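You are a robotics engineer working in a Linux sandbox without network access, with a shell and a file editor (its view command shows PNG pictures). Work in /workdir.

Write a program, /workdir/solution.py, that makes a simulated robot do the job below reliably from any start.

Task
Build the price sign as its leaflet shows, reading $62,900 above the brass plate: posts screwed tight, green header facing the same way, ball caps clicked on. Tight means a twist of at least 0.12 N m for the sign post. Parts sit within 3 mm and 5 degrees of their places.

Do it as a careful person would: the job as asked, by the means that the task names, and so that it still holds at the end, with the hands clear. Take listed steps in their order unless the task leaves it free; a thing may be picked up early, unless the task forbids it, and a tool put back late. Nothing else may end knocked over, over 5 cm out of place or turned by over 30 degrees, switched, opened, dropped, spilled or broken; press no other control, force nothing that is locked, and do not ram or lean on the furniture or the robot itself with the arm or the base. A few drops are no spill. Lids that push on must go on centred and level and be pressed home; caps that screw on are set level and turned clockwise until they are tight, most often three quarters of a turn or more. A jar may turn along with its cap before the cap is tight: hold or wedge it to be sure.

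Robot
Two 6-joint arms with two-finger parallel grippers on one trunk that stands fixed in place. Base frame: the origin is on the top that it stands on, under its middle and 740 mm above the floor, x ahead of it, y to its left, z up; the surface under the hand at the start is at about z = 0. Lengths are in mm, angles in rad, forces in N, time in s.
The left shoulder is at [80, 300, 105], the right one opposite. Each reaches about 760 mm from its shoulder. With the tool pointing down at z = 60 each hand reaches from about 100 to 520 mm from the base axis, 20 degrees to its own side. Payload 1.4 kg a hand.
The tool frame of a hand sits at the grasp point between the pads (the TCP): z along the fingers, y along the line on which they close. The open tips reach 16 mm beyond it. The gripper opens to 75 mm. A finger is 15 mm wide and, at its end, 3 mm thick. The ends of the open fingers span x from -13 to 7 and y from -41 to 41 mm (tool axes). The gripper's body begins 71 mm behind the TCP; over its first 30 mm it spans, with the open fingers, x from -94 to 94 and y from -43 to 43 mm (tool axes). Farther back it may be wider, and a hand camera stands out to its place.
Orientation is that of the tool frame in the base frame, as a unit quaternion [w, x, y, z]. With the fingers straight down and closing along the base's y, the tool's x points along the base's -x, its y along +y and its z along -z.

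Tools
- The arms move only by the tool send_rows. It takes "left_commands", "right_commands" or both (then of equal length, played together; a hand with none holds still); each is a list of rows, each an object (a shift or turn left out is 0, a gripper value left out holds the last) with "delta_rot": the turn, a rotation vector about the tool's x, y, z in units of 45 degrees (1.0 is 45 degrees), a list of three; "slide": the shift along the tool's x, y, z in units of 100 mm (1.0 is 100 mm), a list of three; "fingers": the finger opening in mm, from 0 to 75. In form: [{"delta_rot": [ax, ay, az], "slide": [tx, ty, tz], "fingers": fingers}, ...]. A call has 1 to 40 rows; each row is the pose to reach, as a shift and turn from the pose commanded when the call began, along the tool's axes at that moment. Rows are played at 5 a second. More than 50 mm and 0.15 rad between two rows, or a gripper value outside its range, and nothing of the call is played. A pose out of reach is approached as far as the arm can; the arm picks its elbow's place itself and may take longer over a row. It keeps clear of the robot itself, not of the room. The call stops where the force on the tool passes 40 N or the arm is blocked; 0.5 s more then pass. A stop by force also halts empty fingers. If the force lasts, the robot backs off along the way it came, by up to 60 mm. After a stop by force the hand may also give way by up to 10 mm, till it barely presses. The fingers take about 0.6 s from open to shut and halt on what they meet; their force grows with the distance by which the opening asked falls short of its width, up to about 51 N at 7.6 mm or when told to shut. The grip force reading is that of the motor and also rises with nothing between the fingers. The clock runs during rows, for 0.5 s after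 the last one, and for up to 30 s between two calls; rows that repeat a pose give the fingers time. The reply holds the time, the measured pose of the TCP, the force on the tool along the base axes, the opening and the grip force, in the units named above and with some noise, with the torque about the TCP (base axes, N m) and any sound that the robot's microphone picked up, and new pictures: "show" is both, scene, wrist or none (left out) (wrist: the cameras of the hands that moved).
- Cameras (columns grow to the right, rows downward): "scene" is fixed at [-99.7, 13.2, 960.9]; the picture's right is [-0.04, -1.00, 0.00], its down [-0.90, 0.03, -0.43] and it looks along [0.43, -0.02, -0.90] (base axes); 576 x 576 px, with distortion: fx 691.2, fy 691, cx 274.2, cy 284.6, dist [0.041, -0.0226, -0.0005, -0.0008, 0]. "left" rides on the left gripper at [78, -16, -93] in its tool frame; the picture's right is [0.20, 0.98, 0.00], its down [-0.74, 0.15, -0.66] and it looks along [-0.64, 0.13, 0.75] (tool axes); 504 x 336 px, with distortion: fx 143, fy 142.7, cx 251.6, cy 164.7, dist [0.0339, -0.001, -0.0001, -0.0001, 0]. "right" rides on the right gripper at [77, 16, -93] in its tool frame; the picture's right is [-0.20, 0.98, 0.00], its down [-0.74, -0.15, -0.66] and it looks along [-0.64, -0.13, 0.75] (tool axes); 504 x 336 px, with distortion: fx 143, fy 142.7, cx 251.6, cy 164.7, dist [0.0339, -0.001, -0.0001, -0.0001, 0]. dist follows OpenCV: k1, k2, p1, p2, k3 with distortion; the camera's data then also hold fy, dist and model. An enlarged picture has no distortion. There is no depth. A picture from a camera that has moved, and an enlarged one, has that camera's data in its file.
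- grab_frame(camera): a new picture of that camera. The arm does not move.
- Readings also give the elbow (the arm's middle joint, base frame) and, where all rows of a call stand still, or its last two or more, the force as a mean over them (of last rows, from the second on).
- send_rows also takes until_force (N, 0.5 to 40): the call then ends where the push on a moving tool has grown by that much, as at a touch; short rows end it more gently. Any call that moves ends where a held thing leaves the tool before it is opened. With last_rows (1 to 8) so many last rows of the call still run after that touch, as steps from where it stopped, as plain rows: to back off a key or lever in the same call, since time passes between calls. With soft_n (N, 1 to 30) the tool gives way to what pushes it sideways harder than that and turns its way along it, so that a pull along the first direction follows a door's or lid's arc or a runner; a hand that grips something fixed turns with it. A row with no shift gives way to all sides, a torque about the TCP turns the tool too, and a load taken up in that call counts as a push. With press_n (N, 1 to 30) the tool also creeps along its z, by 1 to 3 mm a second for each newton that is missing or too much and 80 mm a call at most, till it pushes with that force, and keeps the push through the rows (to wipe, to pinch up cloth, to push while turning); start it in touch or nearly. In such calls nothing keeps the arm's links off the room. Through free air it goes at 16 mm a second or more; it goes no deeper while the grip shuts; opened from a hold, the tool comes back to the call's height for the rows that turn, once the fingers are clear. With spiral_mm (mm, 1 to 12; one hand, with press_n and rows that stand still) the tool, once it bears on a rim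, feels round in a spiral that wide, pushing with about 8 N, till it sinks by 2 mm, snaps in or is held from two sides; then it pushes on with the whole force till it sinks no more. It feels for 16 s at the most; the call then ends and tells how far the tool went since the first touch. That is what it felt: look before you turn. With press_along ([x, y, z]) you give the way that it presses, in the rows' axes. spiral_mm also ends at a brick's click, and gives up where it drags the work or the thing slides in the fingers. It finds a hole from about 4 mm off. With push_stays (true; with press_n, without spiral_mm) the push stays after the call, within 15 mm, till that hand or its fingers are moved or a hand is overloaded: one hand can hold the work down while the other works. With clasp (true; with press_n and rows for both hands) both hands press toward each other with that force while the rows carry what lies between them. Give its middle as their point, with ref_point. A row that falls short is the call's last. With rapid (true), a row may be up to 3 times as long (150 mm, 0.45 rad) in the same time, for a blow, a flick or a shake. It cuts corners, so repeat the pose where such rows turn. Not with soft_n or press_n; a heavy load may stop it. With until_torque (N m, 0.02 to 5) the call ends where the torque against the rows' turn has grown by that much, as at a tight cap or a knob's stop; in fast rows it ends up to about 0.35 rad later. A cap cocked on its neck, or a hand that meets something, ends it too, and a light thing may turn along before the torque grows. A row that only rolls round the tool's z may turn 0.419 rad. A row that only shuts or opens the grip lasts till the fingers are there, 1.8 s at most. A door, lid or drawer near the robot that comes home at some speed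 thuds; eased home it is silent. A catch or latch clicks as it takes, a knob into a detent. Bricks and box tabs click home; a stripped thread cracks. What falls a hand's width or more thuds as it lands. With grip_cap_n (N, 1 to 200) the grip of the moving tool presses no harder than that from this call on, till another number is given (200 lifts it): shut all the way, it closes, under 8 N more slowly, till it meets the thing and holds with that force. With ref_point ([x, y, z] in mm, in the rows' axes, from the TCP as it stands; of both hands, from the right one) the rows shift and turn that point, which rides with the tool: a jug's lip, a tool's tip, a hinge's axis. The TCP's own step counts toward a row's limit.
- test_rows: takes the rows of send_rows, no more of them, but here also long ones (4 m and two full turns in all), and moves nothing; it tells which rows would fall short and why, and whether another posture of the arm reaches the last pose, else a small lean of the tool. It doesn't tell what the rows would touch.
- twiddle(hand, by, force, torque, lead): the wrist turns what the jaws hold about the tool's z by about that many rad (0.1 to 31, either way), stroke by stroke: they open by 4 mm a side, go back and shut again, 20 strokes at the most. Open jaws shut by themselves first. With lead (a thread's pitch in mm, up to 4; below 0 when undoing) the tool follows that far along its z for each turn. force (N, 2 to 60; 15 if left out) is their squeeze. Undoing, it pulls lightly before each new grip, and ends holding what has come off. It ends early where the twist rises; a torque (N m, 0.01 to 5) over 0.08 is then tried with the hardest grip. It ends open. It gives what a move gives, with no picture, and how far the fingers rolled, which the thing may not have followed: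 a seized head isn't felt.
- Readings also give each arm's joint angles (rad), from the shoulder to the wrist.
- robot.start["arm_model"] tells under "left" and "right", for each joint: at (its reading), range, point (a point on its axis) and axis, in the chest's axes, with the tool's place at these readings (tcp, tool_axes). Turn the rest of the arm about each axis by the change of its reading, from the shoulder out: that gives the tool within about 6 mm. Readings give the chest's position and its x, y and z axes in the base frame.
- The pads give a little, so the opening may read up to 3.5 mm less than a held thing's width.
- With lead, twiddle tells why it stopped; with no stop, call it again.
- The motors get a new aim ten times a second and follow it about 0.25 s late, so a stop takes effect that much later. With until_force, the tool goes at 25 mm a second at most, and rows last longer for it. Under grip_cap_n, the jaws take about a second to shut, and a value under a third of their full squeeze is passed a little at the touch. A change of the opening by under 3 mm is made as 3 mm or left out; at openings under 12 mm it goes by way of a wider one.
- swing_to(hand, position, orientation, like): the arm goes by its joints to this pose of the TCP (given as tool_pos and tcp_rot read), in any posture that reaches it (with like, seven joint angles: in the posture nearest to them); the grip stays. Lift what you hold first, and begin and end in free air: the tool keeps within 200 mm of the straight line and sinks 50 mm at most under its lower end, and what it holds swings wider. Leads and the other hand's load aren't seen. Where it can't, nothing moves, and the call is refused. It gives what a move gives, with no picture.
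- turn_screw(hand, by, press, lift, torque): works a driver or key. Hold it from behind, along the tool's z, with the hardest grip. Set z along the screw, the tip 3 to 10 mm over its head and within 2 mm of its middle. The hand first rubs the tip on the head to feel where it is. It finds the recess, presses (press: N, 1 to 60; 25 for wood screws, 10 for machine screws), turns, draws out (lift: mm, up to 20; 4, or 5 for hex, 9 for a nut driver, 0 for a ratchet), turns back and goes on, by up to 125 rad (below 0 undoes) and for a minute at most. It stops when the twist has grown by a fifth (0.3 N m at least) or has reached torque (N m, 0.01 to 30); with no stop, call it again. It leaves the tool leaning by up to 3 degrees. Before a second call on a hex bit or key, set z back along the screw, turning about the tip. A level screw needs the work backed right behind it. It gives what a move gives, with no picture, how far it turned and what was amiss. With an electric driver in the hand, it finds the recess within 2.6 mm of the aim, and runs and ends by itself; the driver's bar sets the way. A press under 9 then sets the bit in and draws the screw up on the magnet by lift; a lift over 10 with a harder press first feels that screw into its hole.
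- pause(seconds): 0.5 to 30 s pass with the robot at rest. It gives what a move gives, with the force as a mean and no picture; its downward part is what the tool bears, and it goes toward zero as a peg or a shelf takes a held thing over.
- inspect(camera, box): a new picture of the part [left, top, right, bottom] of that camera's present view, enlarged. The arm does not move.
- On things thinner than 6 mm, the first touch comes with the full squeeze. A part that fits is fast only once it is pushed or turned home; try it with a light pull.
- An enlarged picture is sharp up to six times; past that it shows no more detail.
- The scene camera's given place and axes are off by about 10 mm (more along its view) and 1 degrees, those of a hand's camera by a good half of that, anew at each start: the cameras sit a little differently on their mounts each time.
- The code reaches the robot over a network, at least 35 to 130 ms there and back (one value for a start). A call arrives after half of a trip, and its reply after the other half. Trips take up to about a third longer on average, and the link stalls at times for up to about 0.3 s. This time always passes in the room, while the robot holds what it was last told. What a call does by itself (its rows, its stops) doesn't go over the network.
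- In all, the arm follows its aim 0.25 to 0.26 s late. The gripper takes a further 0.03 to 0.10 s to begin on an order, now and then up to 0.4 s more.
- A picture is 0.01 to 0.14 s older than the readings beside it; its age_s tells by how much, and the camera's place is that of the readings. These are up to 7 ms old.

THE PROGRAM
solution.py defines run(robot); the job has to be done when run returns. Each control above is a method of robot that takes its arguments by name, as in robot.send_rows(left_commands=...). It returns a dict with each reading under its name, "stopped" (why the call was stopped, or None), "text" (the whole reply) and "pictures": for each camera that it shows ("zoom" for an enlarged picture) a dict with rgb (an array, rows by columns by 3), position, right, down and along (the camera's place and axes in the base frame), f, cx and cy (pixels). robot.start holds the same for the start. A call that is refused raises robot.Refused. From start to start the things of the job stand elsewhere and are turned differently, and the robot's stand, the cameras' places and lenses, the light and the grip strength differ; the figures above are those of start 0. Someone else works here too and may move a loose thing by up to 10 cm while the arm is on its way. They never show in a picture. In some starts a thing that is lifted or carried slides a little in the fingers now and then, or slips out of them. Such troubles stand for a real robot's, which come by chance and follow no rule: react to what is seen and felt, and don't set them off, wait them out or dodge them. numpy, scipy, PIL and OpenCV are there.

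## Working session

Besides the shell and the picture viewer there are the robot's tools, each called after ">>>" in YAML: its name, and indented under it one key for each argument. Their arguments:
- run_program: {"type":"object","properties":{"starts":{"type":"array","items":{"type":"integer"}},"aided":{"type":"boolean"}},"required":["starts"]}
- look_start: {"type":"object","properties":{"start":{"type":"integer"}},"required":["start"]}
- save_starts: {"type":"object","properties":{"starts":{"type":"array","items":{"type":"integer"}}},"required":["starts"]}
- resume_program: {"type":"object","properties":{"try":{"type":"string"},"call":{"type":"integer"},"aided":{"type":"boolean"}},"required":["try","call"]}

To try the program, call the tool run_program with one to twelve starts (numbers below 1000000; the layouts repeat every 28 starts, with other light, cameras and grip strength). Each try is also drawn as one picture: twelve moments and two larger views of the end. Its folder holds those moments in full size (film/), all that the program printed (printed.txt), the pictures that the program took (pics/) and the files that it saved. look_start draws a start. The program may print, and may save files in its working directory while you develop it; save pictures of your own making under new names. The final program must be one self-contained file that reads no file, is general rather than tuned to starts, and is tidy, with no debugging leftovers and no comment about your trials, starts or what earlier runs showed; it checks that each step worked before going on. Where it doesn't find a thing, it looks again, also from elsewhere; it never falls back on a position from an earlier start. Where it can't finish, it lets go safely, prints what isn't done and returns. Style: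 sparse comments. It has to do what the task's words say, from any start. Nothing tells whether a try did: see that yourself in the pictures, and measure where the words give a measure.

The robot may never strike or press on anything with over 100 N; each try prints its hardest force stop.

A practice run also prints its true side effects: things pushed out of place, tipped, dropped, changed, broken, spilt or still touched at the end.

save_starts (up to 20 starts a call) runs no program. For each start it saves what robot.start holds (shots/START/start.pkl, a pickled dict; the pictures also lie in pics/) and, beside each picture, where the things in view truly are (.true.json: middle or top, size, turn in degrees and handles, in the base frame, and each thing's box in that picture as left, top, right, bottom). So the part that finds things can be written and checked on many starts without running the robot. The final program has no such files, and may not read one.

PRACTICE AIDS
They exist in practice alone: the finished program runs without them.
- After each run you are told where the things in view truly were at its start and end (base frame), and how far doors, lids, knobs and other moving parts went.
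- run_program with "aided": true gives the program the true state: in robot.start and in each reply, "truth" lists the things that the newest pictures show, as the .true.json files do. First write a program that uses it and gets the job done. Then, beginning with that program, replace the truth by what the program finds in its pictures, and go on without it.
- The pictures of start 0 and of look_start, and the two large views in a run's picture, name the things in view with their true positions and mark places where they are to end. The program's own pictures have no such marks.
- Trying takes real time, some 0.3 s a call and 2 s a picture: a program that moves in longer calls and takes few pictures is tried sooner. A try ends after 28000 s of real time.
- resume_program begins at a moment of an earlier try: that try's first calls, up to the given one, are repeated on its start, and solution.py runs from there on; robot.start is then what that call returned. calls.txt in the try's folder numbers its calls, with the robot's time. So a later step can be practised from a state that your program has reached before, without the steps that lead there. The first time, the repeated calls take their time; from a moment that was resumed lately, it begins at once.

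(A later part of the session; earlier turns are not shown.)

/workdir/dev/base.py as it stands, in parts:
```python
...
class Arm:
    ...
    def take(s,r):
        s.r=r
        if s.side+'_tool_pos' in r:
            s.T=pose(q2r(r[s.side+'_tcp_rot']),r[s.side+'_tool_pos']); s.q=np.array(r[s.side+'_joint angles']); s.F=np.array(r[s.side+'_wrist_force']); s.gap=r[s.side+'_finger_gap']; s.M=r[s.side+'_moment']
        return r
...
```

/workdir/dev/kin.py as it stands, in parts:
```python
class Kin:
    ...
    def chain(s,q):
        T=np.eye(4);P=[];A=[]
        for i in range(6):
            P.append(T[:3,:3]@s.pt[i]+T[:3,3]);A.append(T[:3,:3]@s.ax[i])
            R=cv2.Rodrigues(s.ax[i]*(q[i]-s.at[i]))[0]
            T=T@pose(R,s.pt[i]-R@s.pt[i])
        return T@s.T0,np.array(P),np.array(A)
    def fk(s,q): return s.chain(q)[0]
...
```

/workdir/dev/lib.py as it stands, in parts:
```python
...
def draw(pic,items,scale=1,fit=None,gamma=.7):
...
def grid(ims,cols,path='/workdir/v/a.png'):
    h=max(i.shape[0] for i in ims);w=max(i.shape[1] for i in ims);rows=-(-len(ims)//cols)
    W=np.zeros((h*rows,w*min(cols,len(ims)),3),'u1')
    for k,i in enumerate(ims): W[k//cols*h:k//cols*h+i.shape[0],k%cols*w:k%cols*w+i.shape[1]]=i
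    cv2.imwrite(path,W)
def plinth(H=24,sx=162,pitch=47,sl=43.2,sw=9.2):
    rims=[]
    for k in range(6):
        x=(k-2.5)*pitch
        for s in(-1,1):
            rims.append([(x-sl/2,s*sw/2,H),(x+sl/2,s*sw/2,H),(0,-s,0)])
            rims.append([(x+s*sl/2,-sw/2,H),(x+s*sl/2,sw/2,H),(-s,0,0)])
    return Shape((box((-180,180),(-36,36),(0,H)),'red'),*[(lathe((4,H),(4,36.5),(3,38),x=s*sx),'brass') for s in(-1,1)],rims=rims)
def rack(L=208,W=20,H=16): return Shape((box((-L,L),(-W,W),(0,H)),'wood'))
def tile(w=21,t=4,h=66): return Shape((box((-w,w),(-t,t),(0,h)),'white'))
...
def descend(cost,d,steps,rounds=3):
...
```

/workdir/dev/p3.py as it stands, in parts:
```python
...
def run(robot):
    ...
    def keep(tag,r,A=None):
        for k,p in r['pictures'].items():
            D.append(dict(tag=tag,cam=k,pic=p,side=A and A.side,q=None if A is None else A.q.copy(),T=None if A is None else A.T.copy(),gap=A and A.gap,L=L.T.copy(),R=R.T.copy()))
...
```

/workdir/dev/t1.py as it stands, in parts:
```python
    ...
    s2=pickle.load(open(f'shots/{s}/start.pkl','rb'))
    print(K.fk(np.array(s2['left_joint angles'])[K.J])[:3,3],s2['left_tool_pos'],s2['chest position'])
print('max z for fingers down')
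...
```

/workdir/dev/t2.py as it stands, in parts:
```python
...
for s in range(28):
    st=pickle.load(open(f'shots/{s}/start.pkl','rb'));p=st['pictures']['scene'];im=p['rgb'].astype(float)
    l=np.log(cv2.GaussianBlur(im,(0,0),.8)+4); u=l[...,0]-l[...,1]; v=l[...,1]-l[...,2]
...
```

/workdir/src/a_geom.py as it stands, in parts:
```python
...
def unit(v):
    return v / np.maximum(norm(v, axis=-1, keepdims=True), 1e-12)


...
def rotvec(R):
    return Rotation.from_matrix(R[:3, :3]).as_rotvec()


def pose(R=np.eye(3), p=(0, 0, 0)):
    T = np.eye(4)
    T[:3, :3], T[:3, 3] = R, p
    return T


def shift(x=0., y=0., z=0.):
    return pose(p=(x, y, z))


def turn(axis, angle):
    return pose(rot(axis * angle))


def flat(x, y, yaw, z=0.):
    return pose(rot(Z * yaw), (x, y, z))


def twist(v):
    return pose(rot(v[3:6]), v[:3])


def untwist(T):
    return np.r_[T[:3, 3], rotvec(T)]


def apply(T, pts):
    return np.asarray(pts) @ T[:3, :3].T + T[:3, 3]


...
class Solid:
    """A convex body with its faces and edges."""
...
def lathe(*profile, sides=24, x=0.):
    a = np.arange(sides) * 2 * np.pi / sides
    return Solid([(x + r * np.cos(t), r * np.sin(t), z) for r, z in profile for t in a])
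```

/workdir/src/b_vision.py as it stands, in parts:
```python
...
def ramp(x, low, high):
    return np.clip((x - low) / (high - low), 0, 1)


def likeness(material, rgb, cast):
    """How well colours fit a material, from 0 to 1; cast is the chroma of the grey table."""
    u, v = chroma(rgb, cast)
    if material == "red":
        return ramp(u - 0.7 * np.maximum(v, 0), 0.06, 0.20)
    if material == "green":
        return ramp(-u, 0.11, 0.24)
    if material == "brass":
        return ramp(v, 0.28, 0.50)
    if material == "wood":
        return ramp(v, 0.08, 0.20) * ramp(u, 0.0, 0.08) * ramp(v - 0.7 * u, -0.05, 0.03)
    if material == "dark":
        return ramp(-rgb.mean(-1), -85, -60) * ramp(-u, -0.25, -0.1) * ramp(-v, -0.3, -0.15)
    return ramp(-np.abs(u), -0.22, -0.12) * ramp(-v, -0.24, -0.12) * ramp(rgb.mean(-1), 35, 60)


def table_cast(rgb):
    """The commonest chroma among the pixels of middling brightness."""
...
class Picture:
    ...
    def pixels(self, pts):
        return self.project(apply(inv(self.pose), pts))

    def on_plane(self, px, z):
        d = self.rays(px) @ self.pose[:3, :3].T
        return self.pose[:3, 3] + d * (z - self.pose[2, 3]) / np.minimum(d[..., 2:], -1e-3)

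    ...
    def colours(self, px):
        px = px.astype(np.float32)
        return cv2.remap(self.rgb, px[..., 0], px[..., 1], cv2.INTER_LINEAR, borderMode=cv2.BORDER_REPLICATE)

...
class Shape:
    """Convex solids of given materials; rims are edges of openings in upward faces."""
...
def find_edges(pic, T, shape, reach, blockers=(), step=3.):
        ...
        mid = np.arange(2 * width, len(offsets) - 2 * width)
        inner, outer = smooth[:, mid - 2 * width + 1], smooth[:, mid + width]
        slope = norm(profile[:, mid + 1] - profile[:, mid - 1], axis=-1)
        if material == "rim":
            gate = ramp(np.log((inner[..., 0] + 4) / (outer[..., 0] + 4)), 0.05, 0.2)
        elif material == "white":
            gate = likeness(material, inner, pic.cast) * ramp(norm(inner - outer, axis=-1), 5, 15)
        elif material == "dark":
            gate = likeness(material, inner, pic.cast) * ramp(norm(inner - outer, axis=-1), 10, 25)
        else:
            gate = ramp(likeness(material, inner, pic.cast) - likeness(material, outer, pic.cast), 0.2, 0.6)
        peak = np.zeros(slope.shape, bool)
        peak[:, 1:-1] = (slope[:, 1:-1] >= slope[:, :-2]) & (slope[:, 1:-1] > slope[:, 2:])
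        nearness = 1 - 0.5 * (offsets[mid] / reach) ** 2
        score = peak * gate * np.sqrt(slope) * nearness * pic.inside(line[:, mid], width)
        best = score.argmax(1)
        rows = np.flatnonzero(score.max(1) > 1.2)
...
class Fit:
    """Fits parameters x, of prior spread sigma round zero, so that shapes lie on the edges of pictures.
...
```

View /workdir/v/a.png

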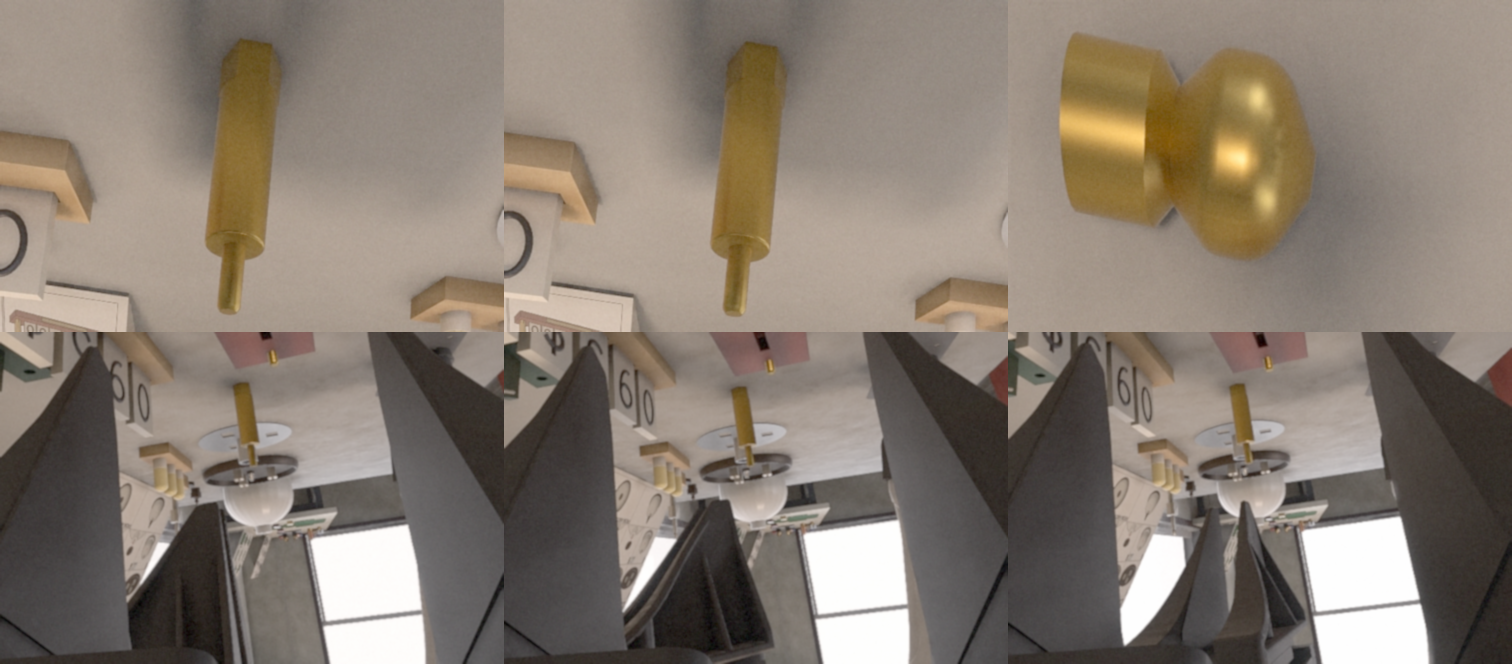

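```bash
cd /workdir; cat > dev/t9.py <<'E'
exec(open('dev/lib.py').read())
d=pickle.load(open('runs/008_start7/data.pkl','rb'));D=d['D']
cast=table_cast(D[0]['pic']['rgb'])
def rect(p,O,ex,ey,xr,yr,s,tick=10):
    gx,gy=np.meshgrid(np.arange(*xr,1/s),np.arange(*yr,1/s))
    im=p.colours(p.pixels(O+gx[...,None]*ex+gy[...,None]*ey))
    im=(255*(im/255)**.5).astype('u1')[...,::-1].copy()
    for x in range(int(np.ceil(xr[0]/tick))*tick,xr[1],tick):
        for y in range(int(np.ceil(yr[0]/tick))*tick,yr[1],tick):
            cv2.circle(im,(int((x-xr[0])*s),int((y-yr[0])*s)),2 if x==0 or y==0 else 1,(255,255,0),-1)
    return im
f=[x for x in D if x['tag']=='fing']
ims=[]
p=Picture(f[0]['pic'],cast);L=f[0]['L'];ims.append(rect(p,apply(L,[0,-10,0]),L[:3,0],L[:3,2],(-90,40),(-80,30),4))
p=Picture(f[2]['pic'],cast);L=f[2]['L'];ims.append(rect(p,apply(L,[0,0,0]),L[:3,1],L[:3,2],(-65,65),(-80,30),4))
def post(d): return Shape((lathe((11,0),(11,d['h1']),sides=6),'brass'),(lathe((d['r'],d['h1']),(d['r'],d['h2'])),'brass'),(lathe((4,d['h2']),(4,92),(3,93)),'brass'))
def cap(d): return Shape((lathe((d['rc'],0),(d['rc'],d['hc']),(d['rn'],d['hn'])),'brass'),(lathe((d['rn'],d['hn']),(d['r1'],d['h1']),(12.5,d['h2']),(d['r3'],d['h3']),(d['r4'],d['h4']),(.3,36)),'brass'))
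x=[x for x in D if x['tag']=='post'][0];p=Picture(x['pic'],cast)
dd=dict(h1=14,r=9,h2=70)
pl=lambda x:inv(p.pose)@shift(260,276,0)@twist(x)@turn(Z,-59*DEG)
F=Fit([(p,post(dd),pl,None)],[10,10,10,.03,.03,.2],[.1,.05,.02,.01,.005],step=1);print(F.x,F.share)
def cost(dd):
    G=Fit([(p,post(dd),pl,None)],[10,10,10,.03,.03,.2],[.02,.02],F.x,step=1);return np.mean(np.minimum(np.abs(G.misfit),3))+1-G.share
dd,c=descend(cost,dd,dict(h1=2,r=.5,h2=2));print(dd,c)
G=Fit([(p,post(dd),pl,None)],[10,10,10,.03,.03,.2],[.02,.01],F.x,step=1);print(G.x)
ims.append(draw(p,[(pl(G.x),post(dd))],scale=1)[:,100:400]);ims[-1]=cv2.resize(ims[-1],None,fx=1.3,fy=1.3)
x=[x for x in D if x['tag']=='cap'][0];p=Picture(x['pic'],cast)
dd=dict(rc=10.5,hc=12,rn=7,hn=16,r1=11,h1=21,h2=25,r3=11,h3=30,r4=6,h4=34.5)
m=p.map('brass')>.5;c=p.on_plane(np.array(np.nonzero(m)).mean(1)[::-1],12)
pl=lambda x:inv(p.pose)@shift(*c)@twist(x)@turn(X,85*DEG)@shift(0,0,-18)
F=Fit([(p,cap(dd),pl,None)],[10,10,10,.03,.003,.2],[.1,.05,.02,.01,.005],step=1);print(F.x,F.share)
def cost(dd):
    G=Fit([(p,cap(dd),pl,None)],[10,10,10,.03,.003,.2],[.015,.01],F.x,step=.7);return np.mean(np.minimum(np.abs(G.misfit),5))
dd,c=descend(cost,dd,{k:.8 for k in dd},4);print(dd,c)
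G=Fit([(p,cap(dd),pl,None)],[10,10,10,.03,.003,.2],[.015,.01],F.x,step=.7);print(G.x)
ims.append(draw(p,[(pl(G.x),cap(dd))])[:,:400])
grid(ims,4)
E
python3 dev/t9.py
```

```text
[ 0.66 -3.55  8.53 -0.02 -0.   -0.01] 0.4457831325301205Traceback (most recent call last):
  File "/workdir/dev/t9.py", line 24, in <module>
    dd,c=descend(cost,dd,dict(h1=2,r=.5,h2=2));print(dd,c)
         ~~~~~~~^^^^^^^^^^^^^^^^^^^^^^^^^^^^^^
  File "<string>", line 36, in descend
  File "/workdir/dev/t9.py", line 23, in cost
    G=Fit([(p,post(dd),pl,None)],[10,10,10,.03,.03,.2],[.02,.02],F.x,step=1);return np.mean(np.minimum(np.abs(G.misfit),3))+1-G.share
              ~~~~^^^^
  File "/workdir/dev/t9.py", line 16, in post
    def post(d): return Shape((lathe((11,0),(11,d['h1']),sides=6),'brass'),(lathe((d['r'],d['h1']),(d['r'],d['h2'])),'brass'),(lathe((4,d['h2']),(4,92),(3,93)),'brass'))
                               ~~~~~^^^^^^^^^^^^^^^^^^^^^^^^^^^^^
  File "/workdir/src/a_geom.py", line 117, in lathe
    return Solid([(x + r * np.cos(t), r * np.sin(t), z) for r, z in profile for t in a])
  File "/workdir/src/a_geom.py", line 75, in __init__
    hull = ConvexHull(pts)
  File "scipy/spatial/_qhull.pyx", line 2492, in scipy.spatial._qhull.ConvexHull.__init__
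  File "scipy/spatial/_qhull.pyx", line 356, in scipy.spatial._qhull._Qhull.__init__
scipy.spatial._qhull.QhullError: QH6154 Qhull precision error: Initial simplex is flat (facet 1 is coplanar with the interior point)

While executing:  | qhull i Qt
Options selected for Qhull 2020.2.r 2020/08/31:
  run-id 534347712  incidence  Qtriangulate  _pre-merge  _zero-centrum
  _max-width 22  Error-roundoff 1.5e-14  _one-merge 1.1e-13
  _near-inside 5.3e-13  Visible-distance 3.1e-14  U-max-coplanar 3.1e-14
  Width-outside 6.1e-14  _wide-facet 1.8e-13  _maxoutside 1.2e-13

The input to qhull appears to be less than 3 dimensional, or a
computation has overflowed.

Qhull could not construct a clearly convex simplex from points:
- p2(v4):  -5.5   9.5     0
- p5(v3):   5.5  -9.5     0
- p0(v2):    11     0     0
- p3(v1):   -11 1.3e-15     0

The center point is coplanar with a facet, or a vertex is coplanar
with a neighboring facet.  The maximum round off error for
computing distances is 1.5e-14.  The center point, facets and distances
to the center point are as follows:

center point 8.882e-16 7.809e-16        0

facet p5 p0 p3 distance=    0
facet p2 p0 p3 distance=   -0
facet p2 p5 p3 distance=    0
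facet p2 p5 p0 distance=    0

These points either have a maximum or minimum x-coordinate, or
they maximize the determinant for k coordinates.  Trial points
are first selected from points that maximize a coordinate.

The min and max coordinates for each dimension are:
  0:       -11        11  difference=   22
  1:    -9.526     9.526  difference= 19.05
  2:         0         0  difference=    0

If the input should be full dimensional, you have several options that
may determine an initial simplex:
  - use 'QJ'  to joggle the input and make it full dimensional
  - use 'QbB' to scale the points to the unit cube
  - use 'QR0' to randomly rotate the input for different maximum points
  - use 'Qs'  to search all points for the initial simplex
  - use 'En'  to specify a maximum roundoff error less than 1.5e-14.
  - trace execution with 'T3' to see the determinant for each point.

If the input is lower dimensional:
  - use 'QJ' to joggle the input and make it full dimensional
  - use 'Qbk:0Bk:0' to delete coordinate k from the input.  You should
    pick the coordinate with the least range.  The hull will have the
    correct topology.
  - determine the flat containing the points, rotate the points
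    into a coordinate plane, and delete the other coordinates.
  - add one or more points to make the input full dimensional.
```

View /workdir/v/a.png

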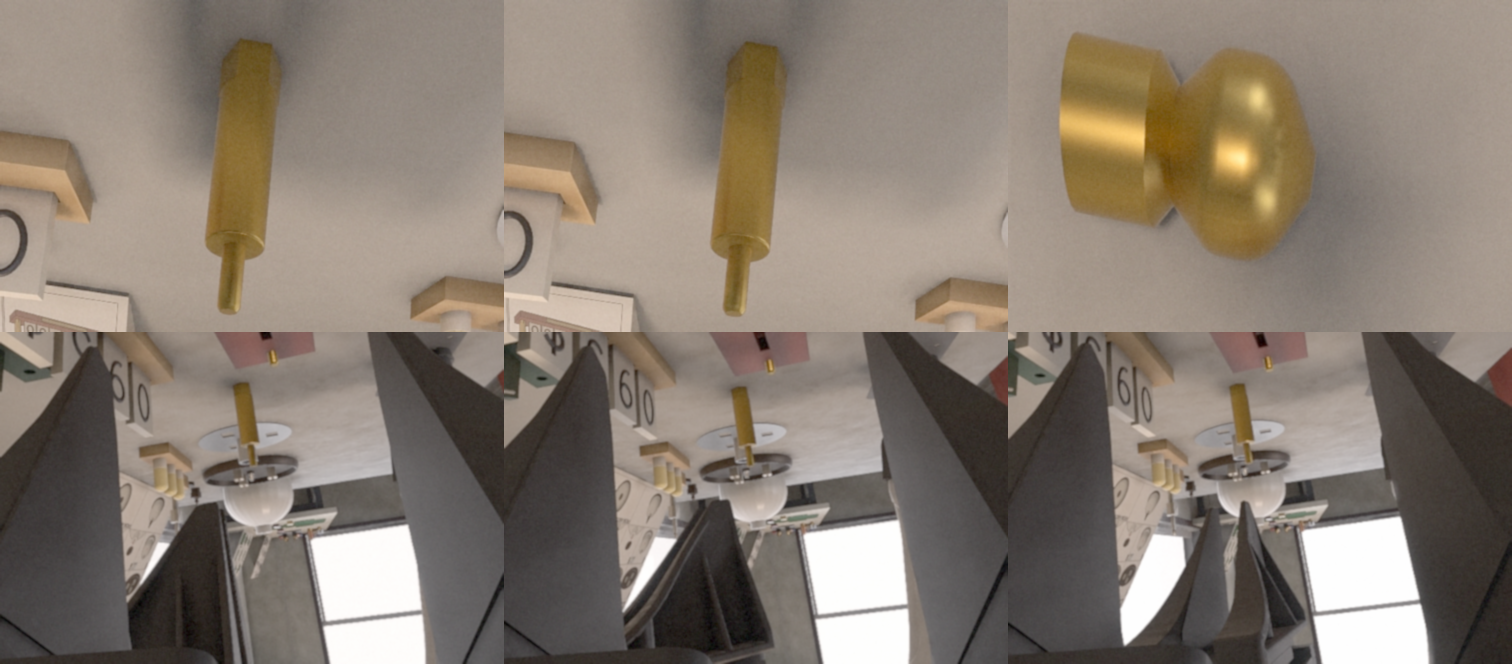

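```bash
cd /workdir; python3 - <<'E'
s=open('dev/t9.py').read()
a=s.index("F=Fit([(p,post(dd)");b=s.index("x=[x for x in D if x['tag']=='cap']")
s=s[:a]+"""tp=p.pose[:3,3];ex=unit(np.cross(Z,np.array([260,276,0])-tp))
ims.append(rect(p,np.array([260,276,0]),ex,-Z,(-25,25),(-115,10),4))
"""+s[b:]
open('dev/t9.py','w').write(s)
E
python3 dev/t9.py 2>&1 | tail -4 | cut -c1-300
```

```text
  File "/workdir/dev/t9.py", line 26, in <lambda>
    pl=lambda x:inv(p.pose)@shift(*c)@twist(x)@turn(X,85*DEG)@shift(0,0,-18)
                            ~~~~~^^^^
TypeError: __main__.shift() argument after * must be an iterable, not numpy.float64
```

View /workdir/v/a.png

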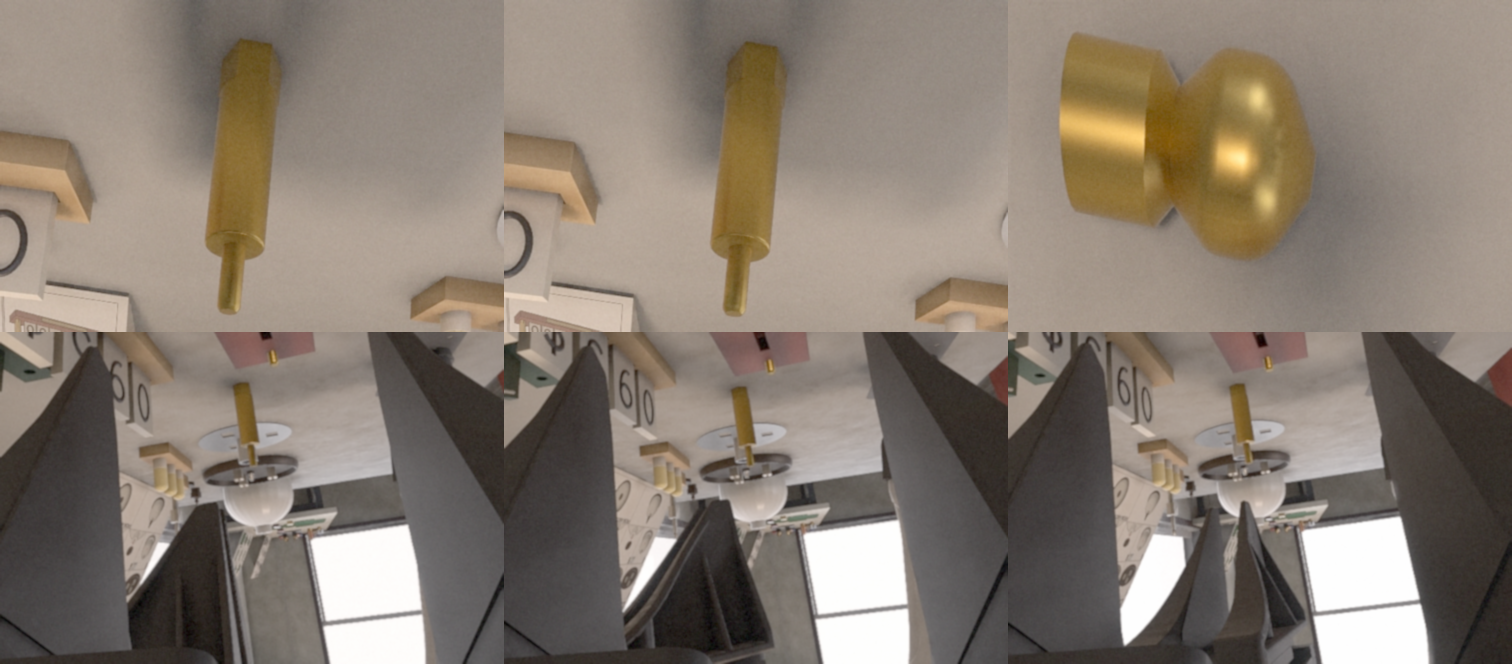

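```bash
cd /workdir; sed -i 's/;c=p.on_plane/;cc=p.on_plane/; s/shift(\*c)@/shift(*cc)@/' dev/t9.py; python3 dev/t9.py 2>&1 | tail -4 | cut -c1-300
```

```text
[ 0.33 -1.48  2.65  0.    0.    0.06] 0.23076923076923078
{'rc': 9.7, 'hc': 10.099999999999998, 'rn': 6.2, 'hn': 16, 'r1': 11, 'h1': 21.1, 'h2': 25.300000000000004, 'r3': 13.0, 'h3': 30, 'r4': 9.700000000000001, 'h4': 34.5} 1.1196756394034657
[ 0.59 -1.07  2.46 -0.    0.    0.03]
```

View /workdir/v/a.png

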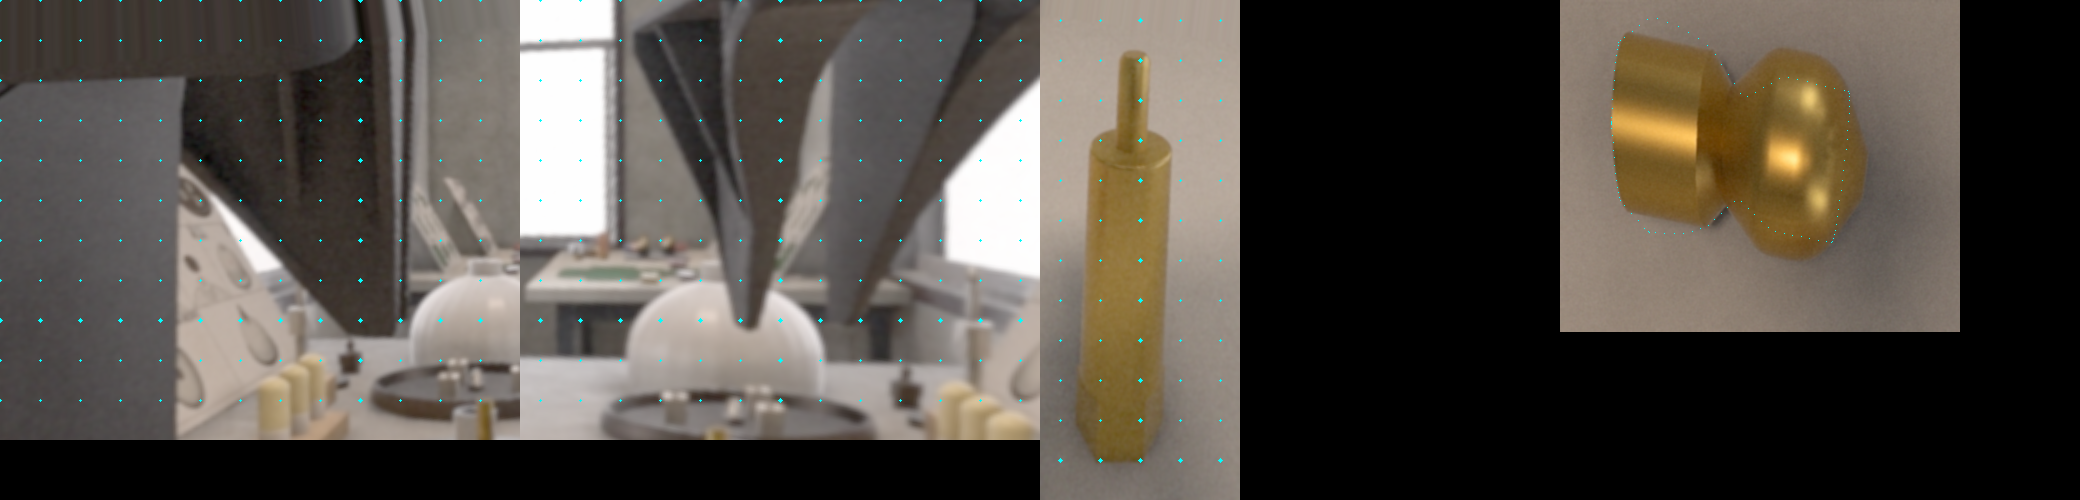

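```bash
cd /workdir; cat > dev/t10.py <<'E'
exec(open('dev/lib.py').read())
s=open('dev/t9.py').read();exec(s[s.index("d=pickle"):s.index("f=[x")])
x=[x for x in D if x['tag']=='cap'][0];p=Picture(x['pic'],cast)
m=p.map('brass')>.5;cc=p.on_plane(np.array(np.nonzero(m)).mean(1)[::-1],12)
ims=[rect(p,cc,-Y,X,(-25,25),(-20,20),10,5)]
# fingers: average the start pictures, rectified on the pad planes
for side in ('left','right'):
    tips=[]
    acc=0
    for s in range(28):
        st=pickle.load(open(f'shots/{s}/start.pkl','rb'));q=Picture(st['pictures'][side],(0,0))
        T=pose(Rotation.from_quat(np.roll(st[side+'_tcp_rot'],-1)).as_matrix(),st[side+'_tool_pos'])
        C=inv(T)@q.pose
        if s<4: print(side,C[:3,3],rotvec(C)/DEG,q.f,q.c,q.k[:2])
grid(ims,3)
E
python3 dev/t10.py 2>&1 | tail -9 | cut -c1-300
```

```text
left [ 78.63 -16.19 -94.68] [-34.51 -27.92  74.8 ] [143.  142.7] [251.1 164.2] [ 0.03 -0.  ]
left [ 76.56 -15.67 -94.54] [-34.36 -27.98  74.71] [143.  142.7] [251.1 164.2] [ 0.03 -0.  ]
left [ 76.93 -15.63 -94.53] [-34.19 -27.88  74.79] [143.  142.7] [251.1 164.2] [ 0.03 -0.  ]
left [ 76.48 -15.76 -94.61] [-34.31 -27.85  74.78] [143.  142.7] [251.1 164.2] [ 0.03 -0.  ]
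right [ 77.73  16.3  -92.55] [-29.47 -36.2   96.87] [143.  142.7] [251.1 164.2] [ 0.03 -0.  ]
right [ 77.19  15.95 -92.61] [-29.47 -36.24  96.8 ] [143.  142.7] [251.1 164.2] [ 0.03 -0.  ]
right [ 77.49  15.98 -92.46] [-29.35 -36.19  96.87] [143.  142.7] [251.1 164.2] [ 0.03 -0.  ]
right [ 76.87  15.75 -92.5 ] [-29.38 -36.15  96.79] [143.  142.7] [251.1 164.2] [ 0.03 -0.  ]
```

View /workdir/v/a.png

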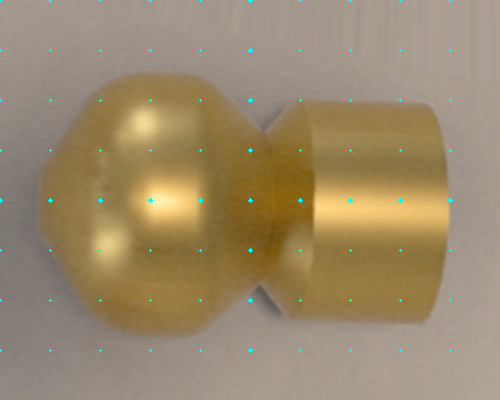

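```bash
cd /workdir; cat > dev/t11.py <<'E'
exec(open('dev/lib.py').read())
exec(open('dev/kin.py').read())
from scipy.optimize import least_squares
pl,rk,tl=plinth(26),rack(215,25,16),tile(21,4)
ALL={}
for run in ('006_start7','006_start4','006_start1'):
    d=pickle.load(open(f'runs/{run}/data.pkl','rb'));D=d['D'];st=d['start']
    tr={t['name']:t for t in st['truth']}
    fl=lambda n:flat(*tr[n]['centre'][:2],tr[n]['yaw']*DEG)
    P=fl('sign plinth')
    a,b=np.array(tr['nine tile']['centre']),np.array(tr['three tile']['centre'])
    Rk=flat(*(np.array(tr['dollar tile']['centre'])+tr['two tile']['centre'])[:2]/2,np.arctan2(*(b-a)[1::-1]))
    raws=[x for x in D if x['tag']=='raw'];zs=[x for x in D if x['tag']=='zoom']
    for side in('left','right'):
        K=Kin(st,side);obs=[]
        cast=table_cast([x for x in raws if x['side']==side][0]['pic']['rgb'])
        x0=None
        for a,b in zip(raws,zs):
            if a['side']!=side: continue
            p,z=Picture(a['pic'],cast),Picture(b['pic'],cast)
            T=a['T'];C=inv(T)@p.pose
            cam=lambda x:inv(T@twist(x)@C);R=lambda x:cam(x)@Rk
            tm=lambda p:[(p,pl,lambda x:cam(x)@P,None),(p,rk,R,lambda x:[(R(x)@shift((k-3.5)*52,0,5),tl) for k in range(8)])]
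            sg=[8,8,8,.06,.06,.06]
            F=Fit(tm(p),sg,[.2,.15,.1,.06,.03] if x0 is None else [.06,.03],x0);F=Fit(tm(p)+tm(z),sg,[.03,.02,.01],F.x)
            if x0 is None:x0=F.x
            obs.append((a['q'][K.J],T,F.x,F.information,F.share,C[:3,3]))
        def feats(q):
            Tt,Pt,A=K.chain(q);w=apply(Tt,[-40,0,-110]);e=(Pt[2]+Pt[3])/2;u=(Pt[1]+Pt[2])/2
            g=np.zeros(6)
            for j in range(1,6):
                g[j]=np.cross(w-Pt[j],-Z)@A[j]*1.0+(np.cross(e-Pt[j],-Z)@A[j]*1. if j<3 else 0)+(np.cross(u-Pt[j],-Z)@A[j]*1. if j<2 else 0)
            return g/400
        G=[feats(o[0]) for o in obs]
        def pred(v,i):
            q=obs[i][0];return inv(K.fk(q))@K.fk(q+v[:6]+v[12:18]*G[i])@twist(v[6:12])
        prior=np.r_[[.03]*6,[5]*3,[.01]*3,[.02]*6]
        def res(v):
            r=[]
            for i,o in enumerate(obs):
                S=inv(o[3])+np.diag(np.array([.4,.4,.4,.002,.002,.002])**2)
                r.append(np.linalg.cholesky(inv(S)).T@(untwist(pred(v,i))-o[2]))
            return np.r_[np.concatenate(r),v/prior]
        v=least_squares(res,np.zeros(18),x_scale=prior,loss='soft_l1').x
        E=np.array([o[2]-untwist(pred(v,i)) for i,o in enumerate(obs)]);E[:,3:]/=DEG
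        print(run,side,'off',v[:6]/DEG,'mount',v[6:9],v[9:12]/DEG,'sag',v[13:]/DEG)
        print('    rms',np.sqrt((E**2).mean(0)),'max',np.abs(E).max(0),'minshare %.2f'%min(o[4] for o in obs),'C sd',np.std([o[5] for o in obs],0))
E
python3 dev/t11.py 2>&1 | tail -14 | cut -c1-300
```

```text
006_start7 left off [-0.48  3.78 -1.8   1.46  0.61 -3.39] mount [ 4.05 -1.6   0.96] [ 0.62 -0.17  0.2 ] sag [-0.69 -0.09  1.78 -0.62 -0.  ]
    rms [0.57 0.74 2.25 0.4  0.55 0.21] max [1.18 1.97 9.59 0.84 2.2  0.82] minshare 0.73 C sd [0.39 0.3  0.17]
006_start7 right off [-2.23  4.95 -3.74  4.29 -1.24 -2.67] mount [-7.67 -1.4   8.84] [ 0.43 -0.25 -0.15] sag [-1.05  0.01  5.4  -2.74 -0.  ]
    rms [0.71 0.73 1.6  0.29 0.42 0.18] max [1.19 1.61 6.94 0.72 1.81 0.4 ] minshare 0.68 C sd [0.25 0.2  0.23]
006_start4 left off [-2.11  3.9  -3.32  4.24 -1.76 -1.38] mount [ 5.38  3.   -4.56] [ 0.18 -0.91  0.09] sag [-0.62 -0.45  5.25 -0.28 -0.  ]
    rms [1.46 0.91 0.68 0.15 0.23 0.16] max [3.45 2.24 2.43 0.5  0.53 0.3 ] minshare 0.70 C sd [0.38 0.21 0.17]
006_start4 right off [ 0.7  -1.33  1.67 -1.23 -0.35  2.24] mount [-0.57 -0.66  5.05] [ 1.04 -0.6   0.17] sag [ 0.68 -0.87  0.14  7.08 -0.  ]
    rms [0.56 0.65 0.72 0.18 0.26 0.12] max [1.38 1.59 2.3  0.44 0.6  0.25] minshare 0.70 C sd [0.3  0.12 0.16]
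006_start1 left off [-0.22 -0.21  1.05 -0.47 -0.58 -0.52] mount [-9.44 -0.46  9.83] [ 0.22 -0.78  0.06] sag [ 0.36 -1.18  0.3   0.45 -0.  ]
    rms [3.61 0.67 0.83 0.18 0.31 0.16] max [6.07 1.55 1.46 0.35 0.73 0.41] minshare 0.59 C sd [0.35 0.25 0.18]
006_start1 right off [-0.36  0.01  0.09 -0.23 -1.14 -1.1 ] mount [ 5.24 10.55 -8.06] [ 0.17  0.16 -0.15] sag [0.21 0.04 1.51 1.08 0.  ]
    rms [0.39 0.52 0.86 0.16 0.15 0.11] max [0.84 1.04 3.17 0.56 0.43 0.21] minshare 0.69 C sd [0.26 0.22 0.21]
```

```bash
cd /workdir; python3 - <<'E'
s=open('src/b_vision.py').read()
s=s.replace('''    if material == "dark":
        return ramp(-rgb.mean(-1), -85, -60) * ramp(-u, -0.25, -0.1) * ramp(-v, -0.3, -0.15)
''','''    if material == "dark":
        return ramp(-rgb.mean(-1), -115, -80) * ramp(-np.abs(u), -0.25, -0.15) * ramp(-v, -0.2, -0.08)
''')
s=s.replace("gate = likeness(material, inner, pic.cast) * ramp(norm(inner - outer, axis=-1), 10, 25)","gate = likeness(material, inner, pic.cast) * ramp(outer.mean(-1) / (inner.mean(-1) + 4), 1.1, 1.4)")
open('src/b_vision.py','w').write(s)
E
cat > dev/t12.py <<'E'
exec(open('dev/lib.py').read())
def q2T(q,p): return pose(Rotation.from_quat(np.roll(q,-1)).as_matrix(),p)
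def finger(d,s):
    sec=lambda k,z:[(d['a'+k],0,z),(d['b'+k],0,z),(d['d'+k],s*d['t'+k],z),(d['a'+k],s*min(d['t'+k],5),z)]
    return Shape((Solid(sec('0',16)+sec('1',d['z1'])),'dark'),(Solid(sec('1',d['z1'])+sec('2',-35)),'dark'))
V=[]
for run in ('006_start7','006_start4','006_start1'):
    dd=pickle.load(open(f'runs/{run}/data.pkl','rb'))
    for side in('left','right'):
        cast=table_cast([x for x in dd['D'] if x['side']==side and x['tag']=='raw'][0]['pic']['rgb'])
        f=[x for x in dd['D'] if x['tag']=='fing' and x['side']==side][:3]
        V.append(dict(pics=[(Picture(x['pic'],cast),x['gap'],inv(x['T'])@Picture(x['pic'],cast).pose) for x in f],x=None))
def fit(v,d,reaches):
    fs={s:finger(d,s) for s in(-1,1)}
    terms=[(p,fs[s],lambda x,g=g,s=s,C=C:inv(shift(*x[:3])@C@twist(np.r_[0,0,0,x[3:]]))@shift(0,s*g/2,0),None) for p,g,C in v['pics'] for s in(-1,1)]
    return Fit(terms,[6,6,6,.008,.008,.008],reaches,v['x'],step=1.),terms
d=dict(a0=-6,b0=6,d0=6,t0=2.5,z1=-8,a1=-28,b1=7,d1=7,t1=8,a2=-55,b2=8,d2=8,t2=18)
for v in V: v['x']=fit(v,d,[.12,.08,.05,.03,.02])[0].x
def cost(d):
    c=[]
    for v in V:
        F=fit(v,d,[.02])[0];c.append(np.mean(np.minimum(np.abs(F.misfit),4)))
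    return np.mean(c)
for it in range(3):
    d,c=descend(cost,d,dict(t0=.5,z1=2,t1=1,t2=1.5,a1=3,a2=4,a0=1,b1=1,b2=1),2);print(d,c)
    for v in V: v['x']=fit(v,d,[.03,.02,.01])[0].x
ims=[]
for v in V:
    F,terms=fit(v,d,[.02,.01]);print(F.x[:3],F.x[3:]/DEG,'%.2f'%F.share,F.spread[:3])
    if v is V[0] or v is V[3]:
        for k in range(3): ims.append(draw(terms[2*k][0],[(terms[2*k+j][2](F.x),terms[2*k+j][1]) for j in(0,1)])[100:])
grid(ims,3);pickle.dump(d,open('dev/fing.pkl','wb'))
xs={'left':[],'right':[]}
for s in range(28):
    st=pickle.load(open(f'shots/{s}/start.pkl','rb'))
    for side in xs:
        p=Picture(st['pictures'][side],table_cast(st['pictures'][side]['rgb']))
        C=inv(q2T(st[side+'_tcp_rot'],st[side+'_tool_pos']))@p.pose
        F=fit(dict(pics=[(p,75,C)],x=None),d,[.12,.08,.05,.03,.02])[0]
        xs[side].append(np.r_[F.x[:3],F.share,C[:3,3]+F.x[:3]])
for k in xs: a=np.array(xs[k]);print(k,np.median(a,0),a.std(0))
E
time python3 dev/t12.py 2>&1 | tail -14 | cut -c1-300
```

```text
{'a0': -6.5, 'b0': 6, 'd0': 6, 't0': 3.5, 'z1': -10.0, 'a1': -25.0, 'b1': 9.0, 'd1': 7, 't1': 8, 'a2': -39.0, 'b2': 14.0, 'd2': 8, 't2': 17.25} 0.8668753528831621
{'a0': -5.5, 'b0': 6, 'd0': 6, 't0': 3.0, 'z1': -12.0, 'a1': -26.5, 'b1': 9.5, 'd1': 7, 't1': 8, 'a2': -37.0, 'b2': 14.0, 'd2': 8, 't2': 16.5} 0.7855088860356904
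{'a0': -5.5, 'b0': 6, 'd0': 6, 't0': 3.0, 'z1': -13.0, 'a1': -26.5, 'b1': 9.5, 'd1': 7, 't1': 8, 'a2': -37.0, 'b2': 14.0, 'd2': 8, 't2': 16.5} 0.7587749529753682
[ 4.16 -0.63  5.58] [-0.05 -0.39 -0.32] 0.78 [0.21 0.22 0.23]
[-9.62 -2.5   8.14] [ 0.03 -0.07  0.13] 0.56 [0.23 0.2  0.23]
[ 5.35  3.84 -6.27] [-0.34  0.03 -0.29] 0.61 [0.26 0.23 0.26]
[1.8  1.39 8.42] [-0.55 -0.46  0.13] 0.76 [0.28 0.25 0.28]
[-10.06   4.17  12.13] [-0.29 -0.38 -0.12] 0.70 [0.18 0.18 0.19]
[ 6.2  10.02 -6.8 ] [-0.17  0.27  0.09] 0.60 [0.3  0.25 0.28]
left [  2.22   1.15   4.17   0.69  79.41 -15.07 -90.41] [4.77 3.46 6.89 0.03 4.85 3.52 6.9 ]
right [ -0.26  -0.76   0.58   0.68  76.95  15.42 -91.74] [4.56 3.47 4.24 0.04 4.6  3.48 4.27]
real	0m21.216s
user	0m21.217s
sys	0m0.158s
```

View /workdir/v/a.png

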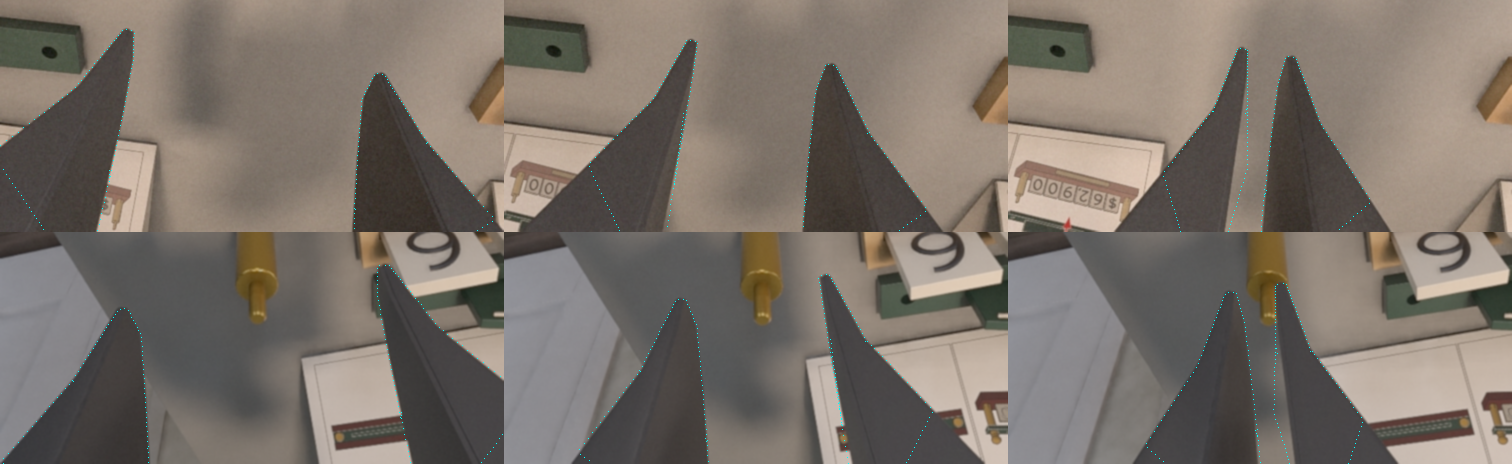

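```bash
cd /workdir; python3 - <<'E'
s=open('dev/t12.py').read()
s=s.replace("d=dict(a0=-6,b0=6,d0=6,t0=2.5,z1=-8,a1=-28,b1=7,d1=7,t1=8,a2=-55,b2=8,d2=8,t2=18)","d={'a0': -5.5, 'b0': 6, 'd0': 6, 't0': 3.0, 'z1': -12.0, 'a1': -26.5, 'b1': 7, 'd1': 7, 't1': 8, 'a2': -37.0, 'b2': 8.0, 'd2': 8, 't2': 16.5,'e0':0,'e1':1,'e2':1.5}")
s=s.replace("(d['b'+k],0,z)","(d['b'+k],s*d['e'+k],z)").replace("a0=1,b1=1,b2=1)","a0=1,b1=1,b2=1,d1=1,d2=1,d0=1,e0=.4,e1=.5,e2=.5)")
s=s.replace("c.append(np.mean(np.minimum(np.abs(F.misfit),4)))","c.append(np.mean(np.minimum(np.abs(F.misfit),3))-F.share)")
open('dev/t12.py','w').write(s)
E
time python3 dev/t12.py 2>&1 | tail -9 | cut -c1-300
```

```text
{'a0': -5.5, 'b0': 6, 'd0': 6, 't0': 3.0, 'z1': -13.0, 'a1': -26.5, 'b1': 11.5, 'd1': 7, 't1': 8, 'a2': -37.0, 'b2': -2.0, 'd2': 8, 't2': 16.5, 'e0': 0, 'e1': 1, 'e2': 1.5} -0.058421235403803375
[ 4.18 -0.51  5.56] [-0.05 -0.45 -0.33] 0.86 [0.21 0.19 0.23]
[-9.59 -2.57  8.14] [ 0.01 -0.02  0.2 ] 0.62 [0.21 0.17 0.21]
[ 5.33  3.74 -6.31] [-0.33  0.07 -0.35] 0.65 [0.26 0.21 0.26]
[1.77 1.43 8.37] [-0.54 -0.47  0.15] 0.84 [0.27 0.2  0.29]
[-10.04   4.13  12.11] [-0.31 -0.37 -0.18] 0.75 [0.19 0.16 0.19]
[ 5.98 10.15 -6.94] [-0.1   0.21  0.23] 0.66 [0.3  0.22 0.28]
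left [  2.22   1.15   4.17   0.69  79.4  -15.08 -90.39] [4.77 3.46 6.89 0.03 4.85 3.52 6.9 ]
right [ -0.26  -0.76   0.58   0.68  76.95  15.42 -91.74] [4.56 3.47 4.25 0.04 4.6  3.48 4.28]
real	0m27.944s
user	0m27.980s
sys	0m0.147s
```

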